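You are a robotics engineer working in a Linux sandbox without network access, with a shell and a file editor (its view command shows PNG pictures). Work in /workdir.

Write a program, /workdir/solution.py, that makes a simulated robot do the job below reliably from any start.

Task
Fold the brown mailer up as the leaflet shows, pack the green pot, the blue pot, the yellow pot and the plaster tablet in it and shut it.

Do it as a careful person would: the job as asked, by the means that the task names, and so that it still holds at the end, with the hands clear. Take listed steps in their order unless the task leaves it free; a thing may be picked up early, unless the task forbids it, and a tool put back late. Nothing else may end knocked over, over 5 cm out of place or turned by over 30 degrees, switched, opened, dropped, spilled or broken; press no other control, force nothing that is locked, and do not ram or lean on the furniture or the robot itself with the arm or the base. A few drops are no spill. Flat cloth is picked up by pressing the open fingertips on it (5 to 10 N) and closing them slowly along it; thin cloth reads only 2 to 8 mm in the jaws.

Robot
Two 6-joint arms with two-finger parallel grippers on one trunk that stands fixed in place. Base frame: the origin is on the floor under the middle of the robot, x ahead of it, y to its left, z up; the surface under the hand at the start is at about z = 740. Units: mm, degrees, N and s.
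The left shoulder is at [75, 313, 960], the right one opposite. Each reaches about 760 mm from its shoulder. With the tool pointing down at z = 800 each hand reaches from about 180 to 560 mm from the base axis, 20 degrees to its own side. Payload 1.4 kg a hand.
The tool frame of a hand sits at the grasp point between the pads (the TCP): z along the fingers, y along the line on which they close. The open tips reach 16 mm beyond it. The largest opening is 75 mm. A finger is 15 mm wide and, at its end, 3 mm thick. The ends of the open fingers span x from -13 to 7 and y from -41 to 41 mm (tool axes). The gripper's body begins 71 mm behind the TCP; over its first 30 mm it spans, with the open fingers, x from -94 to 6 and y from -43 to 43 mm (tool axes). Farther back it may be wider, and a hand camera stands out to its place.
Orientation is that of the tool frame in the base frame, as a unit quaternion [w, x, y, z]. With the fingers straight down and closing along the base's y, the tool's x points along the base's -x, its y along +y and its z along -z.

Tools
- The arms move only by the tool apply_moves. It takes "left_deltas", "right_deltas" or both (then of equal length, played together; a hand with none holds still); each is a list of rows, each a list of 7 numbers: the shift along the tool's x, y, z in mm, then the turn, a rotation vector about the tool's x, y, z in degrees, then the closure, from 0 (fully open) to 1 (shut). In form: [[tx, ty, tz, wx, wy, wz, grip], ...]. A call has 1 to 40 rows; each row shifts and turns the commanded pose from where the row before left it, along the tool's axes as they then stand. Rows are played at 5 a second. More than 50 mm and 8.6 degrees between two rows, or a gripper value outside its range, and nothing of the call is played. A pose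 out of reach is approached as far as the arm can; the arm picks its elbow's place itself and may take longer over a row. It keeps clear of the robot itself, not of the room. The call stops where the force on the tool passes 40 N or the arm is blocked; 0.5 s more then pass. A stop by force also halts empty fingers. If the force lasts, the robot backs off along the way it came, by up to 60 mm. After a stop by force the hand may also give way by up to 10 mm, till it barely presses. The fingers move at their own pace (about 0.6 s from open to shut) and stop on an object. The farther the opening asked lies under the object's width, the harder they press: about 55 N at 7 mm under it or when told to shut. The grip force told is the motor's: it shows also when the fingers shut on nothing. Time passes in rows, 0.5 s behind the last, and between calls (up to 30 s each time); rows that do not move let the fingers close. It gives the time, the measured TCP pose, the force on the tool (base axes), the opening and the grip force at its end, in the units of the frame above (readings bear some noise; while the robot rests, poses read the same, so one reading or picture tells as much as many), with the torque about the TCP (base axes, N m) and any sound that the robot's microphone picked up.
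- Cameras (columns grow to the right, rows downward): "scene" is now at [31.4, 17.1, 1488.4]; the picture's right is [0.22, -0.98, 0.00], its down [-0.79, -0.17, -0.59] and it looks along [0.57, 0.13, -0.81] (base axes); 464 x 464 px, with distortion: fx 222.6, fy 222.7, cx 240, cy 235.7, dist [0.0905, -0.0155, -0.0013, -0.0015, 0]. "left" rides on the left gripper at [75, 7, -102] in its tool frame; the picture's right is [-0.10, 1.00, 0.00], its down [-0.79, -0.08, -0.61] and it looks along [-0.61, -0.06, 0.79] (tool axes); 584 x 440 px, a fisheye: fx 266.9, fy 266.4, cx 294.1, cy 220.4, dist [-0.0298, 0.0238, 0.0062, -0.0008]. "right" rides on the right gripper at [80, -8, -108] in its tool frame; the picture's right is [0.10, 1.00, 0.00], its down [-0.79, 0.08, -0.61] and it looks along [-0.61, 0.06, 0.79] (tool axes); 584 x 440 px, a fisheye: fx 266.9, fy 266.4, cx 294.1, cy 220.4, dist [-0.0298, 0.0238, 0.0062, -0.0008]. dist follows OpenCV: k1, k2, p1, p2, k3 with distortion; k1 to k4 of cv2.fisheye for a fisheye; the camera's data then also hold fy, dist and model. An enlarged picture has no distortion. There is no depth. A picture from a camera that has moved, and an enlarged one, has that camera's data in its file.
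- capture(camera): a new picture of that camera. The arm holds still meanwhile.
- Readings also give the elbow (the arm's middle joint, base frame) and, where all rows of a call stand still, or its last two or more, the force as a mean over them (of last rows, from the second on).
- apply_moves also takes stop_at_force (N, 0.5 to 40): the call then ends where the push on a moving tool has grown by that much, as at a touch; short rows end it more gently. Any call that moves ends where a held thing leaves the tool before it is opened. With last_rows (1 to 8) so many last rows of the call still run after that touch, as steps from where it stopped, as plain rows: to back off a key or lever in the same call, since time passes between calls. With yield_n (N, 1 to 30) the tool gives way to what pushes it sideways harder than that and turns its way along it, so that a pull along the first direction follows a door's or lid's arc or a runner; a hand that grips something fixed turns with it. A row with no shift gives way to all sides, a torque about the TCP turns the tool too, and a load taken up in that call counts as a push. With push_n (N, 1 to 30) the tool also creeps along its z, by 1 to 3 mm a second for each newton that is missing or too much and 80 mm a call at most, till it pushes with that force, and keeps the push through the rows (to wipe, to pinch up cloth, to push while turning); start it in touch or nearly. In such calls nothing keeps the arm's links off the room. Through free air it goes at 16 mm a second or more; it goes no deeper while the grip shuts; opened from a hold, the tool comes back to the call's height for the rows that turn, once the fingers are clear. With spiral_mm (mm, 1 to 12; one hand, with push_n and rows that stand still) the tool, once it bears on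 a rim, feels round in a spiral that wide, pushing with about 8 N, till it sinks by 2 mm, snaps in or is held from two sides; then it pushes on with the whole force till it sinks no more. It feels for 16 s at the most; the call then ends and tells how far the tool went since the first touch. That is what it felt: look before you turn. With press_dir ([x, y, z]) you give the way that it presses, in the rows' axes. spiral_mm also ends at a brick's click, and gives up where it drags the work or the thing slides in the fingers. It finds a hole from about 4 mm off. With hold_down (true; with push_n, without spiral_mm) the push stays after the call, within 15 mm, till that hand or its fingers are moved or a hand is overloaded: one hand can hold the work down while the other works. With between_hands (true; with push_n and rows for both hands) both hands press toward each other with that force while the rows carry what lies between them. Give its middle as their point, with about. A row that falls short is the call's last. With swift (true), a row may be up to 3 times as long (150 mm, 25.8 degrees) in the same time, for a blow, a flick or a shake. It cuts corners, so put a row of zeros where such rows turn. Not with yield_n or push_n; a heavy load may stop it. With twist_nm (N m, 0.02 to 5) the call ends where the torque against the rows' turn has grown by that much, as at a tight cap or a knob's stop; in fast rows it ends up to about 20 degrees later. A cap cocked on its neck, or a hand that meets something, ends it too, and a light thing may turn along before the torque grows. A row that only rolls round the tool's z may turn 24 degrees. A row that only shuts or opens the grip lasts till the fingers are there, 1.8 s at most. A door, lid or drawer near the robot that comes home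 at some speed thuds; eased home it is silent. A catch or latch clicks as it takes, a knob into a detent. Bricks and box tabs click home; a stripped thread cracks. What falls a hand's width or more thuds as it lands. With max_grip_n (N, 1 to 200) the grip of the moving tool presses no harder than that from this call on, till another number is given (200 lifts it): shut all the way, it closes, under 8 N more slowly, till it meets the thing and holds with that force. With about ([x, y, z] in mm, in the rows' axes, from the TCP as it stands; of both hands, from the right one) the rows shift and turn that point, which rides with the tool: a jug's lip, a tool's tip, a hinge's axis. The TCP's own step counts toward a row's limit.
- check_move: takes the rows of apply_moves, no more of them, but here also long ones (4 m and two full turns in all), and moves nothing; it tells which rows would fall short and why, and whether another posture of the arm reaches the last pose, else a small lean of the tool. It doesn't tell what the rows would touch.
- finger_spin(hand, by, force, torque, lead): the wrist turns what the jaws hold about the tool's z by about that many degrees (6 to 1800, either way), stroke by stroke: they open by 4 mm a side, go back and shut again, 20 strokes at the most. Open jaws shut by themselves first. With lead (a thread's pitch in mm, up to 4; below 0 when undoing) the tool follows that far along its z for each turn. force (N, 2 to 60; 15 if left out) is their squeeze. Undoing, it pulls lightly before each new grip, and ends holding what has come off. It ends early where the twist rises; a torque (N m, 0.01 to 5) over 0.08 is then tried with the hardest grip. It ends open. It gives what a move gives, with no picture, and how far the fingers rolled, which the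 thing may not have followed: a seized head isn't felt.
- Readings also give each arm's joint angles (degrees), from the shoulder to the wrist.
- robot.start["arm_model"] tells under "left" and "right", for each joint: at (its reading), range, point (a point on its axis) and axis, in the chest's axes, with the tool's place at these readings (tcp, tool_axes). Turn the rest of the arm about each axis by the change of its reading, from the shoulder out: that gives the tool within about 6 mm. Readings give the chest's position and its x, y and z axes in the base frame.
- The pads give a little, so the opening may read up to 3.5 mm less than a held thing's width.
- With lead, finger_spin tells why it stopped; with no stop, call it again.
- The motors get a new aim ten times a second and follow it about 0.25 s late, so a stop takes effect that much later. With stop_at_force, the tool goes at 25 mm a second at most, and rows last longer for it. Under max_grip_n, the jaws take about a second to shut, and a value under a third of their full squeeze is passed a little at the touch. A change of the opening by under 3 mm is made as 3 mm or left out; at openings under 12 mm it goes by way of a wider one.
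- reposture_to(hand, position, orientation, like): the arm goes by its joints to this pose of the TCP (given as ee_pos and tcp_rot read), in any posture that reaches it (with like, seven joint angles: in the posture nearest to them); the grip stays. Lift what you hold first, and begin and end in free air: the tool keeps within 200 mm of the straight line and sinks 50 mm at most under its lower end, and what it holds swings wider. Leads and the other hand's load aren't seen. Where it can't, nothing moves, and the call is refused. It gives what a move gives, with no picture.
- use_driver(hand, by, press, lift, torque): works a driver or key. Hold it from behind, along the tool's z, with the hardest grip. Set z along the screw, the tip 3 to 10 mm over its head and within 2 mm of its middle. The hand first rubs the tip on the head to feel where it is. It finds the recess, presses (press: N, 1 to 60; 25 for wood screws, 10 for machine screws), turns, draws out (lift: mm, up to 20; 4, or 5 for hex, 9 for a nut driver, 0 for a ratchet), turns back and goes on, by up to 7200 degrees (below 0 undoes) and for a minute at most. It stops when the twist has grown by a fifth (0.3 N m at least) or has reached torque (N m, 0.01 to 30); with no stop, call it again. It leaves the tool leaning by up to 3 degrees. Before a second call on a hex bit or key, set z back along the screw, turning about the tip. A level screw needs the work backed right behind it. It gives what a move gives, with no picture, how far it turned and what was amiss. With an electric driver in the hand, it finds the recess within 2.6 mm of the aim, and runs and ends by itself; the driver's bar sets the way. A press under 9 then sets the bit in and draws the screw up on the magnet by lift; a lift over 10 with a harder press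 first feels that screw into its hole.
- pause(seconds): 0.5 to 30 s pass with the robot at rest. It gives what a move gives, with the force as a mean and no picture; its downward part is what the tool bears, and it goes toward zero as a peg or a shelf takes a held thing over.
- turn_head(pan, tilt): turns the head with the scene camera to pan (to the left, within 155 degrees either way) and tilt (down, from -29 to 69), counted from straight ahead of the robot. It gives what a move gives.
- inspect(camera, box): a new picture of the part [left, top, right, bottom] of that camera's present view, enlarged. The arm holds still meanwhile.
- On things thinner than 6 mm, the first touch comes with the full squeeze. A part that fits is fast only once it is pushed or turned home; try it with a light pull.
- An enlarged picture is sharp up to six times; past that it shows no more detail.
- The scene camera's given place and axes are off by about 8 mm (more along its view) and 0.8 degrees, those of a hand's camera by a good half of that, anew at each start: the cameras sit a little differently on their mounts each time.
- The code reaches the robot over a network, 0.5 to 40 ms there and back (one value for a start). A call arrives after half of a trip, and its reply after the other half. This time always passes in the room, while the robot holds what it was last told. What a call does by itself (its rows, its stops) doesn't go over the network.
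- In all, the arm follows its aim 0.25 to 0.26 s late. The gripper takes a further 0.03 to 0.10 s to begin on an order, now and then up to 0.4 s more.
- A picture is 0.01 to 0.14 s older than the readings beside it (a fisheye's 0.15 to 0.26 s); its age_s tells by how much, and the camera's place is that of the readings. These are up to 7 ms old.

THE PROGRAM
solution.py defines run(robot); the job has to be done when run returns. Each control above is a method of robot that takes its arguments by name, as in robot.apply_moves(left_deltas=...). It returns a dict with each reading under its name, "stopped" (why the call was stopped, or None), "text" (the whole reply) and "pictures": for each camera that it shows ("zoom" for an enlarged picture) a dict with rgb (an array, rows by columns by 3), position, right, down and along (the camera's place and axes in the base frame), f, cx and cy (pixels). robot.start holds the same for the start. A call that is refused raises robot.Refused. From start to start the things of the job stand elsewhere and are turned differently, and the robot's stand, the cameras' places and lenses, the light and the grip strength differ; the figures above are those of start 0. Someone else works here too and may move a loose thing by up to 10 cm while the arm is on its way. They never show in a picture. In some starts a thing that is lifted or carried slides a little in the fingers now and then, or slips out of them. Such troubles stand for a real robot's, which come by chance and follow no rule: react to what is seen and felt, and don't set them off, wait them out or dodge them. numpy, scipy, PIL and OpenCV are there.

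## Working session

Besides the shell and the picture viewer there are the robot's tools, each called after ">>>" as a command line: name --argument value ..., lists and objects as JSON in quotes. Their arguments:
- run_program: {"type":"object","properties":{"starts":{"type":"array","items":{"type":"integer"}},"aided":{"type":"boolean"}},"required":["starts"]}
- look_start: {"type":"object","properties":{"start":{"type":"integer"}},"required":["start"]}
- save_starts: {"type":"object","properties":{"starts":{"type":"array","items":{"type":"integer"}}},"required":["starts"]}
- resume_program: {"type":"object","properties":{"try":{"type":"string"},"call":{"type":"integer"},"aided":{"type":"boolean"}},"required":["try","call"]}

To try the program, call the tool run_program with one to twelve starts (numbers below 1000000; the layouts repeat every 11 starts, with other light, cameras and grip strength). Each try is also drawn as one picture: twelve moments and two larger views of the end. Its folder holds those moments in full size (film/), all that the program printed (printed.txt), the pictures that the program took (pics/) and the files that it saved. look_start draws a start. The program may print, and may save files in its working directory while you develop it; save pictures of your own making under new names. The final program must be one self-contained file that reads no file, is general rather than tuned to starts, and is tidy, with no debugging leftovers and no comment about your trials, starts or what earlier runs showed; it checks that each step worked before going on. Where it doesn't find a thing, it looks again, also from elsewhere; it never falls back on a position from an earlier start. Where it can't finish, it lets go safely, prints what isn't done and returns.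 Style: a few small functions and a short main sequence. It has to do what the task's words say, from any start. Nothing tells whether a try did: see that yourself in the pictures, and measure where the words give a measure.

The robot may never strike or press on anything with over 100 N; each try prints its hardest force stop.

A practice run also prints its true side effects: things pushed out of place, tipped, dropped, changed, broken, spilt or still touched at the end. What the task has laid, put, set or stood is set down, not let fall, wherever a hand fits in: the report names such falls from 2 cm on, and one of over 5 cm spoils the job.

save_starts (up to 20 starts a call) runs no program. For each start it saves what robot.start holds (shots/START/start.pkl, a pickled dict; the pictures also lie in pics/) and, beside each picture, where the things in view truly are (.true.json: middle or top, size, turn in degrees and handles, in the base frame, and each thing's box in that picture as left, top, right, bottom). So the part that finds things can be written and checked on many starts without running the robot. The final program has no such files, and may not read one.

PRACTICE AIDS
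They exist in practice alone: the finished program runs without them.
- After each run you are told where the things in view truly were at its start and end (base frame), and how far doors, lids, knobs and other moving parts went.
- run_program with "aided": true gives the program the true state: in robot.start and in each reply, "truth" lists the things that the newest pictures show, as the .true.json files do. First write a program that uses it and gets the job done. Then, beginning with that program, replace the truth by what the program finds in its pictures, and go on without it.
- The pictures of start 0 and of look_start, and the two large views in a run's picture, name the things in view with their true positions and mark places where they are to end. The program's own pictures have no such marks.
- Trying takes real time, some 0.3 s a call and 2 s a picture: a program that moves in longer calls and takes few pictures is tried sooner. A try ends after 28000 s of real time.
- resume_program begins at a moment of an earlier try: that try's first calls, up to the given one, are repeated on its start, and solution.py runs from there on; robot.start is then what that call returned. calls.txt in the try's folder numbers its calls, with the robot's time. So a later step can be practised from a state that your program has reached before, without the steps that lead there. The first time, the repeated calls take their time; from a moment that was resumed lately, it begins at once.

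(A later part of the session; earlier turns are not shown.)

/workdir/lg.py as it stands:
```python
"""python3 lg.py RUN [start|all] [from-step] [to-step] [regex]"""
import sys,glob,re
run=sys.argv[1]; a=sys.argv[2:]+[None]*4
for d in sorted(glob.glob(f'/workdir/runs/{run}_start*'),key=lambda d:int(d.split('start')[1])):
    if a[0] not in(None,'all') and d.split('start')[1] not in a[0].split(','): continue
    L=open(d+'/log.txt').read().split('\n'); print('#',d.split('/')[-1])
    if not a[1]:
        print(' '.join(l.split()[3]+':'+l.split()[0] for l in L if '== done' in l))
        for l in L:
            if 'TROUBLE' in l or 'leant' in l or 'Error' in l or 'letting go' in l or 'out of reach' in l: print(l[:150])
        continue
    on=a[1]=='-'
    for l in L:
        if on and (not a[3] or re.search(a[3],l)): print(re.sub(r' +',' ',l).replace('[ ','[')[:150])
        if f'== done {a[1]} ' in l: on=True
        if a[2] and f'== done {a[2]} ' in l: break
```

```bash
cd /workdir && cat src/g_lay.py
```

```text
from f_move import *

# ---------------------------------------------------------------- getting ready

SURVEY = [(19, 11, 113, 31, 83, -107), (62, 32, 97, 37, 130, -74), (12, 40, 83, 66, 47, 12), (6, 24, 107, 36, 43, 76), (39, 54, 48, 78, 88, 105)]
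SQUARE = -90                      # the mailer's turn when its front faces the robot
FLAT = SQUARE - 12                # while its front edge is lifted
ASKEW = SQUARE + 58               # and while its back wall is creased
NOOKS = [[np.array([(-150, -54, 0), (-.7, -.7, 0)]) * (s, 1, 1), np.array(other) * (s, 1, 1)]      # pairs of (place, way out)
         for other in ([(150, 54, 0), (.7, .7, 0)], [(93, 194, 0), (.8, .6, 0)]) for s in (1, -1)]


def yaw_of(pose):
    return bearing(pose.Q[:, 0])


def sight_blank(rig, camera, view, blank):
    """A sighting of the flat blank by a camera whose errors are not yet known, if it is a good one."""
    best = []
    for start in (blank, find_mailer(view, blank, blank.pose.p, 120, yaw_of(blank.pose) + np.arange(-30, 31, 5))):
        model, info = fit([view], start, np.r_[20, 20, 20, 4, 4, 4, [.01] * len(HINGES)], (32, 26, 20, 14, 9, 6, 4, 3, 3))
        best.append((*support([view], model), model, info))
    found, due, model, info = max(best, key=lambda b: b[0])
    at = view.pose if camera == 'scene' else rig.hands[camera].seen_from
    return [sighting(camera, at, view, model, info)] if found > max(60, .7 * due) else []


def find_blank(rig):
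    view = rig.from_head()
    rig.mailer = find_mailer(view, Mailer(Pose()), vec(470, 30, 0), 260, range(0, 360, 5))
    return sight_blank(rig, 'scene', rig.from_head(grid(rig.mailer.pose(MIDDLE), 260, 260).reshape(-1, 3)), rig.mailer)


def survey(rig):
    """Looks at the flat blank from many sides, to learn where cameras and fingers truly are."""
    rig.note(rig.robot.turn_head(pan=0, tilt=60))
    for hand in rig.hands.values():
        hand.home()
    sightings = find_blank(rig)
    require(sightings, 'the flat mailer is not to be seen')
    for h, hand in rig.hands.items():
        seen = []
        for q in SURVEY:
            hand.go(*hand.swing(vec(q), OPEN), step=48)
            view = rig.from_hand(hand)
            seen += sight_blank(rig, h, view, rig.mailer)
            fingers, info = fit([view], Fingers(view.pose @ hand.mount.inv(), OPEN), vec(15, 15, 15, 1.5, 1.5, 1.5), (12, 9, 6, 4, 3, 2, 1.5, 1.5))
            if support([view], fingers, 1)[0] > 42:
                sightings.append(sighting(h, hand.seen_from, view, fingers, info))
        hand.home()
        require(len(seen) > 2, 'the hand\'s camera does not show the mailer')
        sightings += seen
    before = rig.mailer.pose
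    sightings += find_blank(rig)
    require(np.linalg.norm(rig.mailer.pose.p - before.p) < 12, 'the mailer was moved')
    place, rig.head, _ = calibrate(rig.hands, before, sightings)
    rig.mailer = Mailer(place)
    for hand in rig.hands.values():
        hand.goal = hand.joints()
    rig.table = find_table(rig.from_head(), rig.mailer)


def search(rig, names):
    """Where things are: as the head sees them, with the hands out of the way, or else as a hand sees them from above."""
    found = {}

    def scan(view, middle):
        for name in names:
            seen = find_thing(view, name, middle, 250)
            found[name] = max(found.get(name, seen), seen, key=lambda s: s[0])
        return min(score for score, _ in found.values()) > .56

    for hand in rig.hands.values():
        if not (rig.holder and rig.holder.hand is hand):
            hand.home()
    middles = [vec(rig.table.front + 190, y, TABLE) for y in (rig.table.left - 210, rig.table.left - 580)]
    good = [scan(rig.from_head(grid(middle, 230, 230).reshape(-1, 3)), middle) for middle in middles][-1]
    for hand in rig.hands.values():
        for y in (-330, -120):
            if not good and not rig.holder:
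                hand.travel(hand.upright(vec(400, y * SIGN[hand.h], TABLE + 260), 10, OPEN))
                good = scan(rig.from_hand(hand), vec(480, y * SIGN[hand.h], 0))
                hand.home()
    for name, (score, _) in found.items():
        require(score > .45, f'the {name} is not to be seen')
    return {name: pose for name, (_, pose) in found.items()}


Grasp = namedtuple('Grasp', 'hand lean twist')
Load = namedtuple('Load', 'hand held place yaw')      # a thing in a hand, and where it came from


def grasp_aim(grasp, name, thing, height):
    """The aim that has the pads at the middle of a thing; without a twist, the tablet is taken by its ends."""
    aim = grasp.hand.upright(thing.p, grasp.lean, OPEN)
    Q = turn(0, 0, wrap(grasp.twist + (name == TABLET) * (yaw_of(thing) - bearing(aim.pose.Q[:, 1])), 180)) @ aim.pose.Q
    return aim._replace(pose=Pose(thing.p + (height + THINGS[name].grip) * Z - Q @ (-3, 0, 4), Q))


def choose_grasp(rig, name, thing):
    hand = min(rig.hands.values(), key=lambda hand: np.linalg.norm(thing.p - hand.points[0]))
    for lean, twist in product((19, 25, 12, 31, 37, 43, 49, 55), (90, 0) if name == TABLET else (0, 45, -45, 80, -80)):
        if all(hand.reaches(grasp_aim(Grasp(hand, lean, twist), name, thing, z)) for z in (0, 60, 120)):
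            return Grasp(hand, lean, twist)
    raise Trouble(f'the {name} is out of reach')


def easy(grasp):
    return grasp.lean < 28


def pick(rig, name, thing):
    """Takes a thing up; gives the hand and the thing's pose in it."""
    grasp, height = choose_grasp(rig, name, thing), 120
    hand = grasp.hand
    hand.travel(grasp_aim(grasp, name, thing, height))
    for _ in range(6):
        before, (score, thing) = thing, find_thing(rig.from_hand(hand), name, thing.p, 130)
        require(score > .45, f'the {name} is not where it was')
        stayed = np.linalg.norm(thing.p - before.p) < (9 if height < 120 else 25)
        if stayed and height < 120:
            break
        height, grasp = 45 if stayed else 120, grasp if stayed else choose_grasp(rig, name, thing)
        require(grasp.hand is hand, f'the {name} was moved')
        hand.go(grasp_aim(grasp, name, thing, height), step=35)
    hand.go(*(grasp_aim(grasp, name, thing, z) for z in (40, 18, 0)), step=12)
    hand.go(hand.aim._replace(width=0), max_grip_n=30)
    if abs(hand.width() - (32 if grasp.twist == 90 else THINGS[name].width)) > 10:
        hand.let_go(OPEN, 0, 110 * Z)
        raise Trouble(f'the {name} is not in the hand')
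    held = hand.pose().inv() @ thing
    held.p[1] -= (held.p + held.Q[:, 2] * 18)[1]
    rig.load = Load(hand, held, thing.p, bearing(hand.aim.pose.Q[:, 1]))
    return hand, held


def carrying(hand, held, p, yaw):
    """The aim that has a held thing upright with its foot at p and the jaws' line at a bearing."""
    Q = turn(0, 0, yaw - bearing(held.Q[1])) @ held.Q.T
    return Aim(Pose(p - Q @ held.p, Q), 0, vec(1, 0, 16), NONE)


def carry(hand, held, place, yaw, height=40):
    """Lifts a held thing and brings it over a place, turning the jaws' line to a bearing."""
    foot, start = (hand.aim.pose @ held).p * (1, 1, 0) + place * Z, bearing(hand.aim.pose.Q[:, 1])
    hand.go(*(carrying(hand, held, foot + (place - foot) * t + height * Z, start + wrap(yaw - start) * t) for t in np.linspace(0, 1, 5)), step=30)
    require(hand.width() > 20, 'a thing slipped out')


def set_down(rig, hand, held, place, yaw):
    hand.go(*(carrying(hand, held, place + z * Z, yaw) for z in (40, 12, 5, -1)), step=7)
    rig.load = None
    hand.let_go(hand.width() + 22, 0, 90 * Z)


def park(rig, name, thing, place):
    hand, held = pick(rig, name, thing)
    yaw = bearing(hand.upright(place, 0, 0).pose.Q[:, 1])
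    carry(hand, held, place, yaw)
    set_down(rig, hand, held, place, yaw)


def work_places(rig):
    """Where the flat blank is to lie, and where the box is then folded."""
    y = np.clip(rig.table.left - 370, -45, 25)
    return on_table(max(400, rig.table.front + 125), y + 15, FLAT), on_table(max(400, rig.table.front + 70), y, SQUARE)


def between(a, b, t):
    """The blank part of the way from one place to another, turning about its middle."""
    yaw = yaw_of(a) + wrap(yaw_of(b) - yaw_of(a)) * t
    return on_table(*(a(MIDDLE) * (1 - t) + b(MIDDLE) * t - turn(0, 0, yaw) @ MIDDLE)[:2], yaw)


def through(*stops):
    return [stops[0]] + [between(a, b, t) for a, b in zip(stops, stops[1:]) for t in np.linspace(0, 1, 7)[1:]]


def route(rig):
    """The places that the flat blank is slid through. A big turn is made near the table's front, with no panel quite over its edge."""
    here, goal = rig.mailer.pose, work_places(rig)[0]
    spin, stops = wrap(FLAT - yaw_of(here)), [here]
    for yaw in np.linspace(FLAT - spin, FLAT, int(abs(spin) / 30) + 1)[:-1] if abs(spin) > 45 else ():
        near = min(max(P @ turn(0, 0, yaw + d)[0] for P in outline - MIDDLE) for outline in OUTLINES for d in (-15, 0, 15))
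        stops.append(on_table(*((max(395, rig.table.front + 15 - near), goal.p[1], 0) - turn(0, 0, yaw) @ MIDDLE)[:2], yaw))
    return through(*stops, goal)


def room_needed(rig):
    """For the points of the table: how far each is from where the mailer and the hands will sweep."""
    flat, work = work_places(rig)
    shapes = [place(s) for place in route(rig) + through(flat, on_table(*work.p[:2], ASKEW), work) for s in OUTLINES]
    shapes += [work([(-u, -70, 0), (u, -70, 0), (u, v, 0), (-u, v, 0)]) for u, v in ((255, 45), (170, 260))]
    clear = np.ones(rig.table.room.shape, np.uint8)
    for shape in shapes:
        cv2.fillPoly(clear, [np.int32((shape - rig.table.points[0, 0])[:, :2] / 2.5)], 0)
    return cv2.distanceTransform(clear, cv2.DIST_L2, 5) * 2.5


def set_aside(rig, name, things, apart):
    """Moves a thing to the nearest place that is free, in easy reach and apart from the work."""
    points, table = rig.table.points, rig.table
    reach = np.min([np.linalg.norm((points - hand.points[0])[..., :2], axis=2) for hand in rig.hands.values()], 0)
    gaps = {n: np.linalg.norm(points - thing.p, axis=2) for n, thing in things.items()}
    others = np.min([gaps[n] for n in things if n != name] + [0 * reach + 99], 0)
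    room = np.where(gaps[name] < 60, np.minimum(table.left - points[..., 1], points[..., 0] - table.front), table.room)
    lack = sum(np.maximum(0, a) for a in (48 - apart, 35 - room, 78 - others, reach - 470, 335 - points[..., 0]))
    cost = 30 * lack + .3 * gaps[name] - np.minimum(apart, 75) - np.minimum(room, 70) + 9e3 * (points[..., 1] * things[name].p[1] < 0)
    park(rig, name, things[name], points.reshape(-1, 3)[cost.argmin()])


def clear_table(rig):
    """Sets the things that are in the way, or hard to take, to the side."""
    for _ in range(9):
        things = search(rig, THINGS)
        rig.table = find_table(rig.from_head(), rig.mailer)
        apart = room_needed(rig)
        awkward = [name for name, thing in things.items() if not easy(choose_grasp(rig, name, thing))
                   or apart.flat[np.linalg.norm(rig.table.points - thing.p, axis=2).argmin()] < 32]
        if not awkward:
            return
        set_aside(rig, min(awkward, key=lambda name: things[name].p[0]), things, apart)
    raise Trouble('there is no room on the table')


def slide(rig, way):
    """Slides the flat blank along a way, as far as the arms can, between two fingertips set into opposite nooks of its outline."""
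    def over(hand, p):
        return hand.upright(p, hand.lean_to_reach(p) + 4, 0)

    def followed(pair):
        for i, place in enumerate(way):
            P = place(np.array(pair)[:, 0])
            skew = abs(wrap(bearing(P[0] - P[1]) - 90))
            if (skew > 60 or P[:, 0].min() < rig.table.front + 20 or P[:, 1].max() > rig.table.left - 25
                    or not all(hand.reaches(over(hand, p)) for hand, p in zip(hands, P))):
                return i, 0
        return len(way), -skew

    def aims(*stops):
        return {hand: [over(hand, place(nook + gap * out + z * Z)) for place, gap, z in stops] for hand, (nook, out) in zip(hands, pair)}

    def skim(place, gap):
        """Just in touch with the table: tips that press on it dig in."""
        rig.move({hand: [aim._replace(pose=Pose((hand.tip()[2] - 3) * Z) @ aim.pose)] for hand, (aim,) in aims((place, gap, 0)).items()}, 12)

    hands = list(rig.hands.values())
    pair = max((pair[::k] for pair in NOOKS for k in (1, -1)), key=followed)
    first, *way = way[:max(1, followed(pair)[0])]
    require(way, 'the mailer lies out of reach')
    for hand, (aim,) in aims((first, 16, 55)).items():
        hand.travel(aim)
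    rig.move(aims(*[(first, 16, z) for z in (35, 22, 14, 9, 5, 1, -3)]), 25)
    for place in [first, *way[(len(way) - 1) % 2::2]]:
        skim(place, -5)
    rig.mailer = Mailer(way[-1], rig.mailer.angles)
    rig.move(aims((way[-1], 6, 6), (way[-1], 14, 14), (way[-1], 16, 55)), 25)


def lay_square(rig):
    """Brings the flat blank in front of the robot, with its lid at the far side."""
    for _ in range(9):
        rig.look()
        way = route(rig)
        off = way[0].minus(way[-1])
        if abs(off[0]) < 14 and abs(off[1]) < 25 and abs(off[5]) < 7:
            return
        slide(rig, way)
    raise Trouble('the mailer does not slide')
```

```bash
cd /workdir && cat src/h_fold.py
```

```text
from g_lay import *

# ---------------------------------------------------------------- folding the tray

def slope(angle):
    """The way along a panel that rises towards the front at an angle."""
    return turn(-angle, 0, 0) @ -Y


def wall_point(u, pitch, angle, r):
    """A place r up the front wall, which stands at an angle to the table while the base is pitched up about its back edge."""
    return vec(u, 49, 1.5) + 98.2 * slope(pitch) + r * slope(angle)


def wall_tool(angle, lean):
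    return turn(90 - angle, 0, 0) @ turn(0, lean, 0) @ tool(-Z, X)


def side_tool(lean, aside):
    return turn(0, lean, 0) @ turn(aside, 0, 0) @ tool(-Z, -Y)


def end_tool(lean, spin):
    return turn(0, 0, spin) @ turn(0, lean, 0) @ tool(-Z, -X)


class Holder:
    """A hand that pinches the front wall."""

    def __init__(self, hand, lean, angle=85):
        self.hand, self.lean, self.frame = hand, lean, hand.rig.mailer.pose
        self.u, v, z = hand.tip()
        self.r = z - 1.5
        self.shift = (v - wall_point(0, 0, angle, self.r)[1]) * Y

    def at(self, pitch, angle, press=10, frame=None):
        p = wall_point(self.u, pitch, angle, self.r) + self.shift
        return self.hand.at(p, wall_tool(angle, self.lean), 0, -press * Z, frame=frame or self.frame)

    def go(self, *stops, step=15):
        self.hand.go(*(self.at(*stop) for stop in stops), step=step)
        require(self.hand.width() > 1, 'the front wall slipped out')


def release(rig, angle=65):
    """The holder lets the front wall down to an angle and leaves it."""
    holder, rig.holder = rig.holder, None
    if holder:
        holder.hand.go(holder.at(0, angle, 0))
        holder.hand.let_go(30, 75, vec(90, 0, 40))
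        rig.mailer.angles['front'] = min(rig.mailer.angles['front'], angle)
        holder.hand.home()


def hold_front(rig, hand, lean, u=55):
    """Has the hand hold the creased front wall upright."""
    def at(angle, r, width, press=0, shift=NONE):
        return hand.at(wall_point(u, 0, angle, r) + shift, wall_tool(max(angle, 62), lean), width, -press * Z)

    if rig.holder and rig.holder.hand is hand:
        return
    release(rig)
    angle = np.clip(rig.look(doubt={'front': (10, 90)})['front'], 30, 88)
    hand.travel(at(angle, 70, 36, shift=vec(20, 0, 55)))
    angle = np.clip(rig.look(hand)['front'], 30, 88)
    steep = max(angle, 68)
    hand.go(at(angle, 62, 36, shift=vec(8, 0, 25)), at(angle, 52, 36, shift=8 * Z), at(angle, 36, 36), *(at(steep, 22, w) for w in (26, 15, 7, 0, 0)), step=13)
    require(1 < hand.width() < 5, 'the front wall is not in the hand')
    hand.go(*(at(a, 22, 0, 8) for a in np.linspace(steep, 85, 4)), step=10)
    rig.look(expect={'front': 85})
    rig.holder = Holder(hand, lean)


def get_under(rig, u, push):
    """A fingertip of the left hand pushes on the front edge, lifts it by friction and rolls under it. Tells whether it did."""
    hand = rig.hands[L]

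    def finger(p, angle=76, lean=-8, spin=15, force=NONE):
        return hand.at(p, turn(0, 0, -spin) @ wall_tool(angle, lean), 64, force, finger=-Y - Z)

    hand.travel(finger((u, -116, 45)))
    rig.look(hand)
    hand.go(*(finger((u, -111, z), force=f * -Z) for z, f in ((10, 0), (6, 0), (2, 0), (-1, 3))))
    z = hand.tip()[2]
    hand.go(finger((u, -100, z), force=(0, 0, -3)), finger((u, -100, z), force=(0, push, -3)), step=8)
    touch = vec(0, hand.tip()[1] + 100, z)
    for stops in (((0,), (1,), (2,), (3,), (4, 76, 0)), ((5, 76, 15), (5, 76, 30)), ((6, 66, 30, 5), (8, 56, 30, 0), (11, 52, 30, 0))):
        if hand.tip()[1] < -86:
            hand.go(*(finger(wall_point(u, a, a, 51) - 1.5 * slope(a + 90) + touch, *how, force=(.5 + a / 60) * slope(a + 90) - push * slope(a))
                      for a, *how in stops), step=4, slow=3)
    if hand.tip()[1] < -78:
        return True
    hand.go(hand.aim._replace(force=NONE, pose=Pose(25 * Z) @ hand.aim.pose))
    return False


def lift_front(rig):
    """The right hand holds the back wall down while the left one gets under the front edge and pinches it."""
    left, right, u = rig.hands[L], rig.hands[R], 42

    def press(z, force=0, spin=-55, u=42):
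        return right.at((u, 88, z), turn(tilt, 0, 0) @ turn(0, 0, 10) @ turn(0, 25, 0) @ tool(-Z, heading(spin)), 0, (0, 0, -force))

    for tilt in range(0, 41, 4):
        if right.reaches(press(3), 50):
            break
    right.travel(press(70))
    right.go(press(12), press(7), press(3), press(3, 22), step=25)
    pinched = any(get_under(rig, u, push) for push in (6, 7.5, 5))
    if pinched:
        right.go(press(3, 16, -25), step=25)
        left.go(*(left.at(wall_point(u, a, a, r) - 1.5 * slope(a + 90), wall_tool(50, 30), w, (.5 + a / 60) * slope(a + 90) - push * slope(a), -Y - Z)
                  for a, r, w, push in ((15, 51, 64, 6), (20, 50, 58, 6), (28, 46, 50, 5), (36, 36, 42, 3), (44, 26, 34, 1), (50, 20, 30, 0))), step=8)
        left.go(*(left.at(wall_point(u, 50, 50, 20), wall_tool(50, 30), w, 1.5 * slope(140)) for w in (19, 7, 0, 0)))
        pinched = 1 < left.width() < 5
    right.go(press(5, 0, -25), press(60, 0, -25, 60), press(120, 0, -25, 220), step=30)
    right.home()
    require(pinched, 'the front edge did not come up')
    rig.holder = Holder(left, 30)
    rig.holder.u, rig.holder.r, rig.holder.shift = u, 20, NONE


def crease_back(rig, pitch):
    """The holder lifts the blank, lowers it on to its far end and turns the base over on to the back wall; then sets it down."""
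    holder, work = rig.holder, work_places(rig)[1]
    start, bent = holder.frame, rig.mailer.angles['front'] * .5

    def at(frame, pitch, angle, rise=0, press=0, back=0):
        return holder.at(pitch, angle, press, frame @ Pose((0, -back, rise)))

    def turned(t):
        return on_table(*work.p[:2], SQUARE + (ASKEW - SQUARE) * t)

    askew = turned(1)
    way = [at(between(start, askew @ Pose((0, -25, 0)), t), pitch + (85 - pitch) * t, 55 + (30 + bent) * t, 8 + 120 * t) for t in np.linspace(0, 1, 8)]
    way += [at(askew, 85 + 15 * t, 85 + 15 * t + bent, 128 * (1 - t), 0, 25 * (1 - t)) for t in np.linspace(.2, 1, 5)]
    holder.hand.go(*way, step=20)
    holder.hand.go(*(at(askew, a, min(a + bent, 156), 0, 6) for a in range(100, 141, 10)), at(askew, 147, 156, press=7))
    rig.wait(5)
    way = [at(askew, a, a, rise) for a, rise in ((135, 5), (120, 15), (105, 20), (90, 20), (75, 20))]
    way += [at(turned(1 - t), 70 - 50 * t, 75 + 15 * t, 12) for t in np.linspace(0, 1, 8)]
    holder.hand.go(*way, at(work, 8, 90, 5), step=20)
    holder.frame = work
    holder.go((0, 85, 8), step=8)
    rig.mailer = Mailer(work, rig.mailer.angles)
    rig.look(expect={'front': 85, 'back': 75}, doubt={'back': (0, 100)})
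    rig.holder = Holder(holder.hand, holder.lean)


def raise_walls(rig):
    """Leaflet 2: the front and back walls."""
    angles = rig.look()
    if angles['front'] < 20:
        rig.holder = None
        lay_square(rig)
        lift_front(rig)
        crease_back(rig, 50)
    if rig.mailer.angles['back'] < 66:
        hold_front(rig, rig.hands[L], 30, 40)
        crease_back(rig, 0)
    require(rig.mailer.angles['back'] > 62, 'the back wall does not stay up')


def fold_ear(rig, hand, wall):
    name, side = f'{hand.h} {wall} ear', -1 if wall == 'front' else 1
    flip, Q = vec(1, -side, 1), end_tool(33, 10 * (side < 0))

    def at(angle, r=32, gap=3, push=0, shift=NONE):
        hinge = vec(99.7, side * (49 + 18.5 / np.tan(np.radians(rig.mailer.angles[wall]))), 20)
        return hand.at(hinge + flip * (r * heading(angle) - gap * heading(angle + 90)) + shift, Q, 0, flip * push * heading(angle + 90))

    hand.travel(at(-45, 40, shift=vec(45, 0, 60)))
    rig.look(hand)
    hand.go(at(-45, 40, shift=vec(45, 0, 35)), at(-45, 40, shift=vec(45, 0, 10)), at(-45, 40), step=20)
    hand.go(at(-20, 36), *(at(a, min(32, 38 - a / 14), push=1.5) for a in (0, 15, 30, 45, 60, 75, 90, 110, 130, 150)), at(165, 26, 0, 2), step=10)
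    rig.wait(3)
    hand.go(*(at(a, 30, 8) for a in (115, 90, 60)), at(50, 30, 10, shift=vec(35, 0, 25)), at(50, 30, 10, shift=vec(70, 0, 50)), step=20)
    require(rig.look(hand, {name: 95}, {name: (0, 130)})[name] > 75, f'the {name} does not stay in')


def fold_ears(rig, h):
    """Leaflet 3, on one side."""
    for wall in ('front', 'back'):
        if rig.mailer.angles[f'{h} {wall} ear'] < 75:
            hold_front(rig, rig.hands[OTHER[h]], 30 if h == R else 15, 40 if h == R else 55)
            fold_ear(rig, rig.hands[h], wall)


def side_aim(hand, u, z, lean, width, press=0, v=-12, aside=25):
    """Jaws across the side wall; the place is that of the upper, inner finger."""
    return hand.at((u, v, z), side_tool(lean, aside), width, -press * Z, finger=Z - X)


def crease_side(rig):
    """The holder pitches the base so that the right hand gets under the side flap and can crease it."""
    hand, name = rig.hands[R], 'right outer'
    if rig.mailer.angles[name] > 25:
        return

    def way(*stops):
        return [side_aim(hand, u, z, 45, 0, v=-20, aside=15) for u, z in stops]

    hold_front(rig, rig.hands[L], 30, 40)
    hand.travel(*way((265, 60)))
    rig.look(hand)
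    rig.holder.go((10, 88, 0), (20, 88, 0), (30, 88, 0))
    hand.go(*way((228, 12), (196, 10), (190, 28)), step=10)
    rig.holder.go((15, 82, 0), (5, 75, 0), (0, 75, 10))
    hand.go(*way((178, 48), (160, 68), (135, 82), (110, 86), (95, 84)), step=10)
    rig.wait(2)
    hand.go(*way((125, 82), (160, 66), (195, 45), (245, 55)))
    require(rig.look(hand, {name: 42, 'front': 75}, {name: (0, 70)})[name] > 25, 'the right side wall does not stay up')


def bear_on_ears(rig):
    """The left hand's fingers press on the left ears, which stands the front and back walls up; the holder leaves."""
    hand = rig.hands[L]

    def at(z, width, press=0, aside=.3):
        return hand.at((76, 2, z), end_tool(40, 4), width, (0, aside * press, -press))

    hold_front(rig, rig.hands[R], 15)
    rig.holder.go((0, 80))
    hand.travel(at(100, 44))
    rig.look(hand, {'front': 80})
    hand.go(at(85, 44), at(70, 44), at(58, 44), at(54, 44), at(50, 44), at(46, 44, 4))
    rig.move({hand: [at(43, 36, 6), at(40, 28, 8), at(37, 20, 12), at(36, 14, 12)],
              rig.holder.hand: [rig.holder.at(0, a, 5) for a in (85, 90, 94, 94)]}, 6)
    hand.go(at(36, 14, 12, 0))
    release(rig, 92)
    hand.go(at(36, 14, 6, 0), at(36, 19, 6, 0), at(36, 19, 6, 0))


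def roll_side(rig, hand):
    """Leaflet 4 and 5 on one side: up with the wall, over the ears, and down till its tab clicks. The hand keeps its pinch."""
    def way(*stops):
        return [side_aim(hand, *stop) for stop in stops]

    clicks, h = rig.clicks, hand.h
    hand.go(*way((185, 42, 45, 0), (172, 57, 45, 15), (163, 66, 45, 35), (154, 72, 45, 58), (134, 80, 45, 58), (114, 82, 45, 58), (96, 78, 45, 62)), step=10)
    hand.go(*way((82, 73, 45, 66), (70, 66, 45, 66), (66, 50, 32, 62), (69, 36, 20, 54), (75, 23, 10, 44), (81, 14, 5, 34, 2), (86, 13, 5, 24, 2)), step=8)
    hand.go(*way(*[(98, 13, 3, 0)] * 8), step=8, max_grip_n=25)
    for lean in (-6, -15, -20):
        if rig.clicks == clicks:
            hand.go(*way(*[(99, 13, lean, 0, 10)] * 2), step=8)
    hand.go(*way(*[(99, 13, 0, 0)] * 2))
    require(rig.clicks > clicks, f'the {h} tab did not click')
    rig.mailer.angles.update({f'{h} outer': 90, f'{h} top': 82, f'{h} inner': 98, f'{h} front ear': 90, f'{h} back ear': 90, 'front': 88, 'back': 87})


def roll_right(rig):
    hand = rig.hands[R]
    bear_on_ears(rig)
    hand.travel(side_aim(hand, 235, 55, 45, 0))
    rig.look(hand, {'front': 88, 'back': 87})
    roll_side(rig, hand)
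    rig.hands[L].let_go(35, 0, vec(0, 0, 80))


def roll_left(rig):
    """The right hand tips the tray by its finished wall so that the left one gets under the other flap."""
    left, right = rig.hands[L], rig.hands[R]
    if right.width() > 15:
        right.travel(side_aim(right, 81, 100, 5, 36))
        rig.look(right)
        right.go(*(side_aim(right, u, z, 5, w) for u, z, w in ((81, 70, 36), (81, 16, 36), (86, 14, 24), (93, 13, 12), *[(99, 13, 0)] * 4)), step=10)
        require(5 < right.width() < 12, 'the right wall is not in the hand')
    left.travel(side_aim(left, 260, 60, 45, 0))
    rig.look(left)
    grip, foot = right.aim, rig.mailer.pose((104, 0, 0))

    def tipped(angle, press=0):
        return grip._replace(pose=grip.pose.moved(np.r_[NONE, angle * rig.mailer.pose.Q[:, 1]], foot), force=-press * Z)

    right.go(tipped(5), tipped(11))
    left.go(*(side_aim(left, u, z, 45, 0) for u, z in ((228, 14), (194, 12), (190, 30))), step=10)
    right.go(tipped(4), tipped(0, 10))
    roll_side(rig, left)
    for hand in (left, right):
        hand.let_go(26, 0, vec(0, 0, 85))
```

```bash
cd /workdir && python3 lg.py 075 0,5,8,9 wing shut | head -150
```

```text
# 075_start0
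317@593 look hold_lid - q0.98 [401 24 -88] err [1.2 0.7 -0. ] F87? B91? Lfe94? Lbe99? Lout90? Ltop77/84 Lin103? Rfe82/89 Rbe94/89 Rout90 Rtop80 Rin100
318@599 . hold_lid 55 r [87 49 237] off [2 0 3] w41.9 F 9 
320@599 look hold_lid r q0.81 [401 27 -88] err [1.2 3.3 0.2] F89? B91? Lfe94? Lbe98? Lout90? Ltop73/84 Lin107? Rfe82/89 Rbe95/89 Rout89 Rtop81 Rin100 
321@603 . hold_lid 57 r [45 49 164] off [2 1 -3] w2.2 F 1 
322@605 . hold_lid 59 r [45 50 164] off [2 0 -5] w2.2 F 7 
323@605 look hold_lid - q0.98 [401 24 -88] err [1.4 0.7 -0. ] F87? B91 Lfe94? Lbe99? Lout90? Ltop73? Lin108? Rfe82/89 Rbe97/89 Rout90 Rtop80 Rin99 Rwi
324@612 . pinch_wing 70 l [195 72 140] off [-1 2 2] w45.1 F 2 
326@612 look pinch_wing l q0.69 [399 26 -88] err [-0.8 2.6 -0. ] F91? B91 Lfe94? Lbe100? Lout90? Ltop73/84 Lin108? Rfe83? Rbe97/89 Rout91 Rtop80 Rin99
327@614 . pinch_wing 72 l [121 67 98] off [-1 -2 -1] w45.1 F 2 
328@618 . pinch_wing 73 l [76 26 98] off [-2 2 0] w45.2 F 7 Lwing138
329@620 . pinch_wing 75 l [74 40 98] off [-2 1 -4] w7.0 F 4 Lwing169
330@623 . fold_flap 106 r [45 37 152] off [1 0 -1] w2.2 F 9 lid1 flap74
332@630 . fold_flap 108 r [85 -8 211] off [0 2 0] w22.1 F 7 flap40
333@635 . fold_flap 110 r [60 45 220] off [1 1 -1] w41.0 F 9 
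335@635 look fold_flap r q0.94 [399 26 -88] err [1.5 0.4 -0.1] F90? B91 flap37 Lfe94/89 Lbe101/89 Lout90 Ltop73/84 Lin108/96 Lwing166/169 Rfe84? Rbe96
336@640 . fold_flap 112 r [35 21 134] off [2 6 17] w32.4 F 13 lid4 flap86
337@643 . leave_wing 80 l [215 10 150] off [-2 -3 -1] w45.2 F 5 flap90 Lwing101
338@643 look shut - q0.96 [397 27 -90] err [2.6 0.8 -0.5] F88? B91 flap118/90 Lfe94? Lbe103? Lout89? Ltop73/84 Lin109? Lwing102 Rfe82? Rbe95/89 Rout90
339@647 . lower_lid 123 r [35 -37 58] off [-1 5 7] w32.8 F 10 B91 lid66 flap93
340@649 . lower_lid 124 r [35 -18 69] off [-4 21 16] w50.6 F 10 flap55 Rwing94
341@651 . lower_lid 125 r [35 -20 51] off [-7 28 27] w69.8 F 21 flap52
343@660 . lower_lid 127 r [35 -20 155] off [2 1 -3] w69.7 F 3 lid39
344@664 . shut 141 l [373 -106 202] off [-3 -4 -1] w75.0 F 4 
345@670 . shut 141 r [427 -112 199] off [0 -2 -2] w74.6 F 7 
346@670 look shut - q0.87 [390 22 -97] err [1.3 -2. 0.2] F86? B93? lid66? flap89? Lfe93/89 Lbe103/89 Lout86/90 Ltop73/84 Lin109/96 Lwing95/101 Rfe88? 
346@670 TROUBLE shut the lid is not shut
347@670 PRINT ('shutting the lid: the lid is not shut',)
350@671 look attempt - q0.89 [390 22 -97] err [1.2 -2.1 0.2] F86? B93? lid115? flap68? Lfe92 Lbe103/89 Lout86/90 Ltop74/84 Lin109/96 Lwing45/101 Rfe88
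351@671 look hold_lid - q0.87 [390 22 -97] err [1.1 -2. 0.3] F86? B93? lid113? flap68? Lfe91 Lbe103/89 Lout86/90 Ltop74/84 Lin109/96 Lwing45/101 Rfe88
351@671 TROUBLE shut a place is out of reach
352@671 PRINT ('shutting the lid: a place is out of reach',)
355@674 look attempt - q0.91 [390 22 -97] err [1. -2. 0.3] F86? B93? lid89? flap85? Lfe91 Lbe103/89 Lout86/90 Ltop74/84 Lin109/96 Lwing105/101 Rfe88? 

# 075_start5
328@612 look hold_lid - q0.94 [410 -33 -90] err [0.8 -0.1 0.4] F87? B92? Lfe93? Lbe96? Lout89? Ltop84/92 Lin98? Rfe82/89 Rbe82/89 Rout91 Rtop74/81 Rin
329@618 . hold_lid 55 r [88 45 237] off [1 -3 -5] w42.0 F 2 
331@618 look hold_lid r q0.76 [411 -29 -90] err [1. 3.8 0.7] F89? B91? Lfe94? Lbe99? Lout90? Ltop82/92 Lin98? Rfe82/89 Rbe83/89 Rout89 Rtop76/81 Rin11
332@622 . hold_lid 57 r [45 47 164] off [1 -1 -2] w2.1 F 2 
333@624 . hold_lid 59 r [45 50 164] off [2 -3 -4] w2.1 F 6 
334@624 look hold_lid - q0.97 [411 -32 -90] err [1.5 0.1 -0.3] F88? B92 Lfe93? Lbe100? Lout90? Ltop82? Lin98? Rfe81/89 Rbe83/89 Rout90 Rtop76/81 Rin11
335@631 . pinch_wing 70 l [195 72 140] off [-1 -1 -3] w45.1 F 2 
337@631 look pinch_wing l q0.71 [408 -32 -90] err [-1.6 0.3 -0.4] F89? B92 Lfe93? Lbe97? Lout89? Ltop83/92 Lin98? Rfe81? Rbe83/89 Rout90 Rtop77/81 Rin
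338@633 . pinch_wing 72 l [121 67 98] off [-2 -2 -5] w45.1 F 3 
339@636 . pinch_wing 73 l [76 26 98] off [1 4 -3] w45.2 F 10 Lwing146
340@638 . pinch_wing 75 l [74 40 98] off [0 0 -8] w7.1 F 6 Lwing168
341@642 . fold_flap 106 r [45 37 152] off [1 -2 -1] w2.1 F 11 lid4 flap72
343@649 . fold_flap 108 r [85 -8 211] off [0 0 0] w22.1 F 5 flap40
344@653 . fold_flap 110 r [60 45 220] off [1 -1 -1] w41.1 F 9 
346@653 look fold_flap r q0.91 [407 -31 -90] err [1.1 2. -0.5] F89? B90 flap37 Lfe93/89 Lbe98/89 Lout90 Ltop83/92 Lin98/87 Lwing164/168 Rfe83? Rbe84? 
347@658 . fold_flap 112 r [35 21 134] off [3 4 8] w32.4 F 10 flap119
348@661 . leave_wing 80 l [215 10 150] off [-1 1 -4] w45.3 F 4 flap121 Lwing131
349@661 look shut - q1.01 [408 -33 -90] err [2.3 0.2 0.5] F89? B91 flap115/121 Lfe93? Lbe99? Lout89? Ltop83? Lin98? Lwing97/131 Rfe83/89 Rbe84/89 Rout
350@665 . lower_lid 123 r [35 -37 58] off [-1 2 4] w31.8 F 10 B92 lid66 flap117
351@667 . lower_lid 124 r [35 -18 69] off [-5 20 13] w49.8 F 6 flap103
352@669 . lower_lid 125 r [35 -20 51] off [-7 23 25] w69.9 F 23 
354@678 . lower_lid 127 r [35 -20 155] off [2 -1 -2] w69.9 F 3 lid40 flap69 Lwing100
355@682 . shut 141 l [432 -116 206] off [-1 1 -2] w75.0 F 4 
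356@688 . shut 141 r [368 -118 203] off [0 -1 0] w74.9 F 2 
357@688 look shut - q0.94 [396 -36 -99] err [2.2 -0.9 0.4] F87? B92? lid68? flap108? Lfe94? Lbe99? Lout89? Ltop82? Lin98? Lwing96? Rfe83/89 Rbe84/89 R
357@688 TROUBLE shut the lid is not shut
358@688 PRINT ('shutting the lid: the lid is not shut',)
359@689 . withdraw 141 l [414 -171 204] off [-1 1 -2] w75.0 F 4 
362@690 look attempt - q0.94 [395 -36 -99] err [1.9 -0.8 0.4] F87? B92? lid71? flap110? Lfe94? Lbe99? Lout89? Ltop82? Lin98? Lwing84? Rfe84/89 Rbe84/8
363@690 look hold_lid - q0.93 [395 -37 -99] err [1.6 -1.4 0.5] F87? B93? lid71? flap110? Lfe94? Lbe99? Lout88? Ltop82? Lin98? Lwing83? Rfe84/89 Rbe84/
363@690 TROUBLE shut a place is out of reach
364@690 PRINT ('shutting the lid: a place is out of reach',)
365@692 . withdraw 141 l [415 -170 202] off [-1 -1 -1] w75.0 F 3 
368@694 look attempt - q0.95 [395 -37 -99] err [1.4 -1.1 0.4] F87? B93? lid71? flap110? Lfe94? Lbe99? Lout88? Ltop81? Lin97? Lwing84? Rfe84/89 Rbe84/8

# 075_start8
302@571 look hold_lid - q0.98 [408 30 -92] err [0.8 -0.1 -0.8] F87? B91? Lfe96? Lbe90? Lout90? Ltop81/85 Lin99? Rfe96/89 Rbe96/89 Rout90 Rtop77/84 Rin
303@577 . hold_lid 55 r [88 49 238] off [2 -1 8] w42.1 F 8 
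305@577 look hold_lid r q0.89 [408 32 -92] err [1.5 1.4 -0.7] F90? B91? Lfe96? Lbe90 Lout90 Ltop79/85 Lin100? Rfe97? Rbe95/89 Rout89? Rtop79/84 Rin105
306@581 . hold_lid 57 r [45 49 164] off [2 -1 -2] w2.2 F 2 
307@583 . hold_lid 59 r [45 50 164] off [2 -2 -3] w2.2 F 7 
308@583 look hold_lid - q0.98 [408 30 -92] err [1.3 -0.2 -0.6] F87? B90 Lfe96? Lbe90? Lout90? Ltop80? Lin100? Rfe97/89 Rbe94/89 Rout89 Rtop77/84 Rin10
309@590 . pinch_wing 70 l [195 72 140] off [-1 0 0] w45.1 F 9 
311@590 look pinch_wing l q0.62 [404 32 -92] err [-3. 2.1 -0.7] F91? B90 Lfe96? Lbe90? Lout90? Ltop80/85 Lin100? Rfe98? Rbe95/89 Rout90 Rtop76/84 Rin1
312@592 . pinch_wing 72 l [121 67 98] off [-1 0 -5] w45.1 F 11 
313@595 . pinch_wing 73 l [76 26 98] off [1 5 -2] w45.2 F 7 Lwing138
314@598 . pinch_wing 75 l [74 40 98] off [1 3 -6] w6.7 F 4 Lwing168
315@602 . fold_flap 106 r [45 37 152] off [3 -2 -1] w2.2 F 10 lid2 flap71
317@608 . fold_flap 108 r [85 -8 211] off [1 0 1] w22.1 F 4 flap39
318@613 . fold_flap 110 r [60 45 220] off [1 -2 1] w41.0 F 7 
320@613 look fold_flap r q0.88 [407 31 -92] err [2.4 -0.6 -0.8] F91? B91 flap36 Lfe95/89 Lbe90 Lout90 Ltop81/85 Lin100/94 Lwing165 Rfe98? Rbe95? Rout8
321@618 . fold_flap 112 r [35 21 134] off [4 5 19] w31.4 F 11 flap83
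322@621 . leave_wing 80 l [215 10 150] off [-1 1 2] w44.9 F 6 flap85 Lwing100
323@621 look shut - q0.96 [406 32 -92] err [1. -0.6 -0.1] F88? B90 flap118/85 Lfe95? Lbe90? Lout90? Ltop81/85 Lin100? Lwing101 Rfe98? Rbe96/89 Rout89 
324@625 . lower_lid 123 r [35 -37 58] off [4 4 7] w31.4 F 9 B91 lid66 flap88
325@627 . lower_lid 124 r [35 -18 69] off [-2 17 15] w50.5 F 11 flap52 Rwing95
326@630 . lower_lid 125 r [35 -20 51] off [-2 24 29] w69.6 F 23 
328@638 . lower_lid 127 r [35 -20 155] off [2 0 -2] w69.6 F 4 lid39 Rwing92
329@642 . shut 141 l [363 -132 201] off [0 4 -1] w74.9 F 5 
330@648 . shut 141 r [437 -103 196] off [0 -1 -1] w74.6 F 2 
331@648 look shut - q0.81 [403 28 -100] err [0.5 -0.9 -0.5] F86? B93? lid65? flap91? Lfe96/89 Lbe90? Lout89 Ltop80/85 Lin100/94 Lwing95/100 Rfe99? Rbe
331@648 TROUBLE shut the lid is not shut
332@648 PRINT ('shutting the lid: the lid is not shut',)
335@650 look attempt - q0.95 [403 28 -100] err [0.5 -0.6 -0.5] F86? B93? lid35? flap61? Lfe95/89 Lbe90? Lout90 Ltop80/85 Lin100/94 Lwing87/100 Rfe99? 
336@650 look hold_lid - q0.95 [402 28 -101] err [0.4 -0.8 -0.6] F86? B93? lid35? flap60? Lfe94/89 Lbe90? Lout90 Ltop80/85 Lin100/94 Lwing88/100 Rfe98?
336@650 TROUBLE shut a place is out of reach
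337@650 PRINT ('shutting the lid: a place is out of reach',)
340@652 look attempt - q0.94 [403 29 -100] err [0.5 0.6 -0.4] F86? B93? lid35? flap59? Lfe91 Lbe90? Lout91 Ltop82/85 Lin102/94 Lwing91/100 Rfe99? Rbe9

# 075_start9
324@617 look hold_lid - q0.99 [404 38 -93] err [2.1 0.5 0.4] F87? B91? Lfe96? Lbe88? Lout90? Ltop78? Lin115? Rfe83/89 Rbe100/89 Rout90 Rtop82 Rin99 Rw
325@624 . hold_lid 55 r [88 47 237] off [-1 -3 8] w41.5 F 1 
327@624 look hold_lid r q0.86 [403 38 -93] err [1.5 1.4 0.5] F90? B91? Lfe96? Lbe88? Lout90? Ltop68/81 Lin114? Rfe83/89 Rbe99/89 Rout89 Rtop83 Rin99 R
328@628 . hold_lid 57 r [45 47 164] off [-1 -1 -2] w2.0 F 3 
329@629 . hold_lid 59 r [45 50 164] off [1 -2 -3] w2.0 F 7 
330@629 look hold_lid - q0.99 [405 37 -93] err [2.9 0.3 0.5] F87? B91 Lfe96? Lbe88? Lout90? Ltop68? Lin115? Rfe83/89 Rbe99/89 Rout90 Rtop83 Rin99 Rwin
331@636 . pinch_wing 70 l [195 72 140] off [4 -1 0] w45.1 F 10 
333@636 look pinch_wing l q0.75 [401 38 -93] err [-0.7 1.1 0.4] F90? B91 Lfe96? Lbe86? Lout90? Ltop71/81 Lin119? Rfe83? Rbe100/89 Rout90 Rtop83 Rin98 
334@638 . pinch_wing 72 l [121 67 98] off [5 -1 -3] w45.1 F 1 
335@642 . pinch_wing 73 l [76 26 98] off [13 7 3] w45.2 F 8 Lwing108
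336@644 . pinch_wing 75 l [74 40 98] off [13 3 -5] w6.5 F 6 Lwing131
337@648 . fold_flap 106 r [45 37 152] off [4 0 1] w2.0 F 10 flap73 Lwing127
339@655 . fold_flap 108 r [85 -8 211] off [1 -2 0] w21.9 F 2 flap40
340@659 . fold_flap 110 r [60 45 220] off [1 -1 0] w41.0 F 7 Lin98
342@659 look fold_flap r q0.89 [402 32 -93] err [2.7 -0.3 0.7] F89? B90 flap36/40 Lfe95/89 Lbe86/89 Lout90 Ltop72/81 Lin121/98 Lwing165/127 Rfe83? Rbe
343@664 . fold_flap 112 r [35 21 134] off [2 -3 12] w31.6 F 12 lid9 flap108 Lwing101
344@667 . leave_wing 80 l [215 10 150] off [5 2 5] w45.2 F 7 lid7 flap114 Lwing82
345@667 look shut - q1.01 [401 31 -94] err [3.5 0.5 0.2] F88? B93 lid3/7 flap120/114 Lfe95? Lbe86? Lout90? Ltop71? Lin123? Lwing83 Rfe83/89 Rbe100/89 
346@671 . lower_lid 123 r [35 -37 58] off [1 2 1] w31.6 F 5 lid65 flap130
347@673 . lower_lid 124 r [35 -18 69] off [1 7 2] w50.5 F 6 lid76 flap100 Rwing97
348@675 . lower_lid 125 r [35 -20 51] off [0 6 5] w69.9 F 16 lid91 flap88
350@684 . lower_lid 127 r [35 -19 155] off [1 -1 -3] w69.9 F 5 
351@687 . shut 141 l [360 -135 204] off [7 1 -5] w75.0 F 2 
352@693 . shut 141 r [438 -81 203] off [-1 -4 1] w75.0 F 3 Ltop95 Lin84 Lwing89
353@693 look shut - q1.04 [395 30 -95] err [3.1 0.7 -0.1] F87? B93? lid91? flap90? Lfe94/89 Lbe88? Lout90 Ltop72/95 Lin122/84 Lwing95/89 Rfe83? Rbe101
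354@694 == done shut 13:31:39
```

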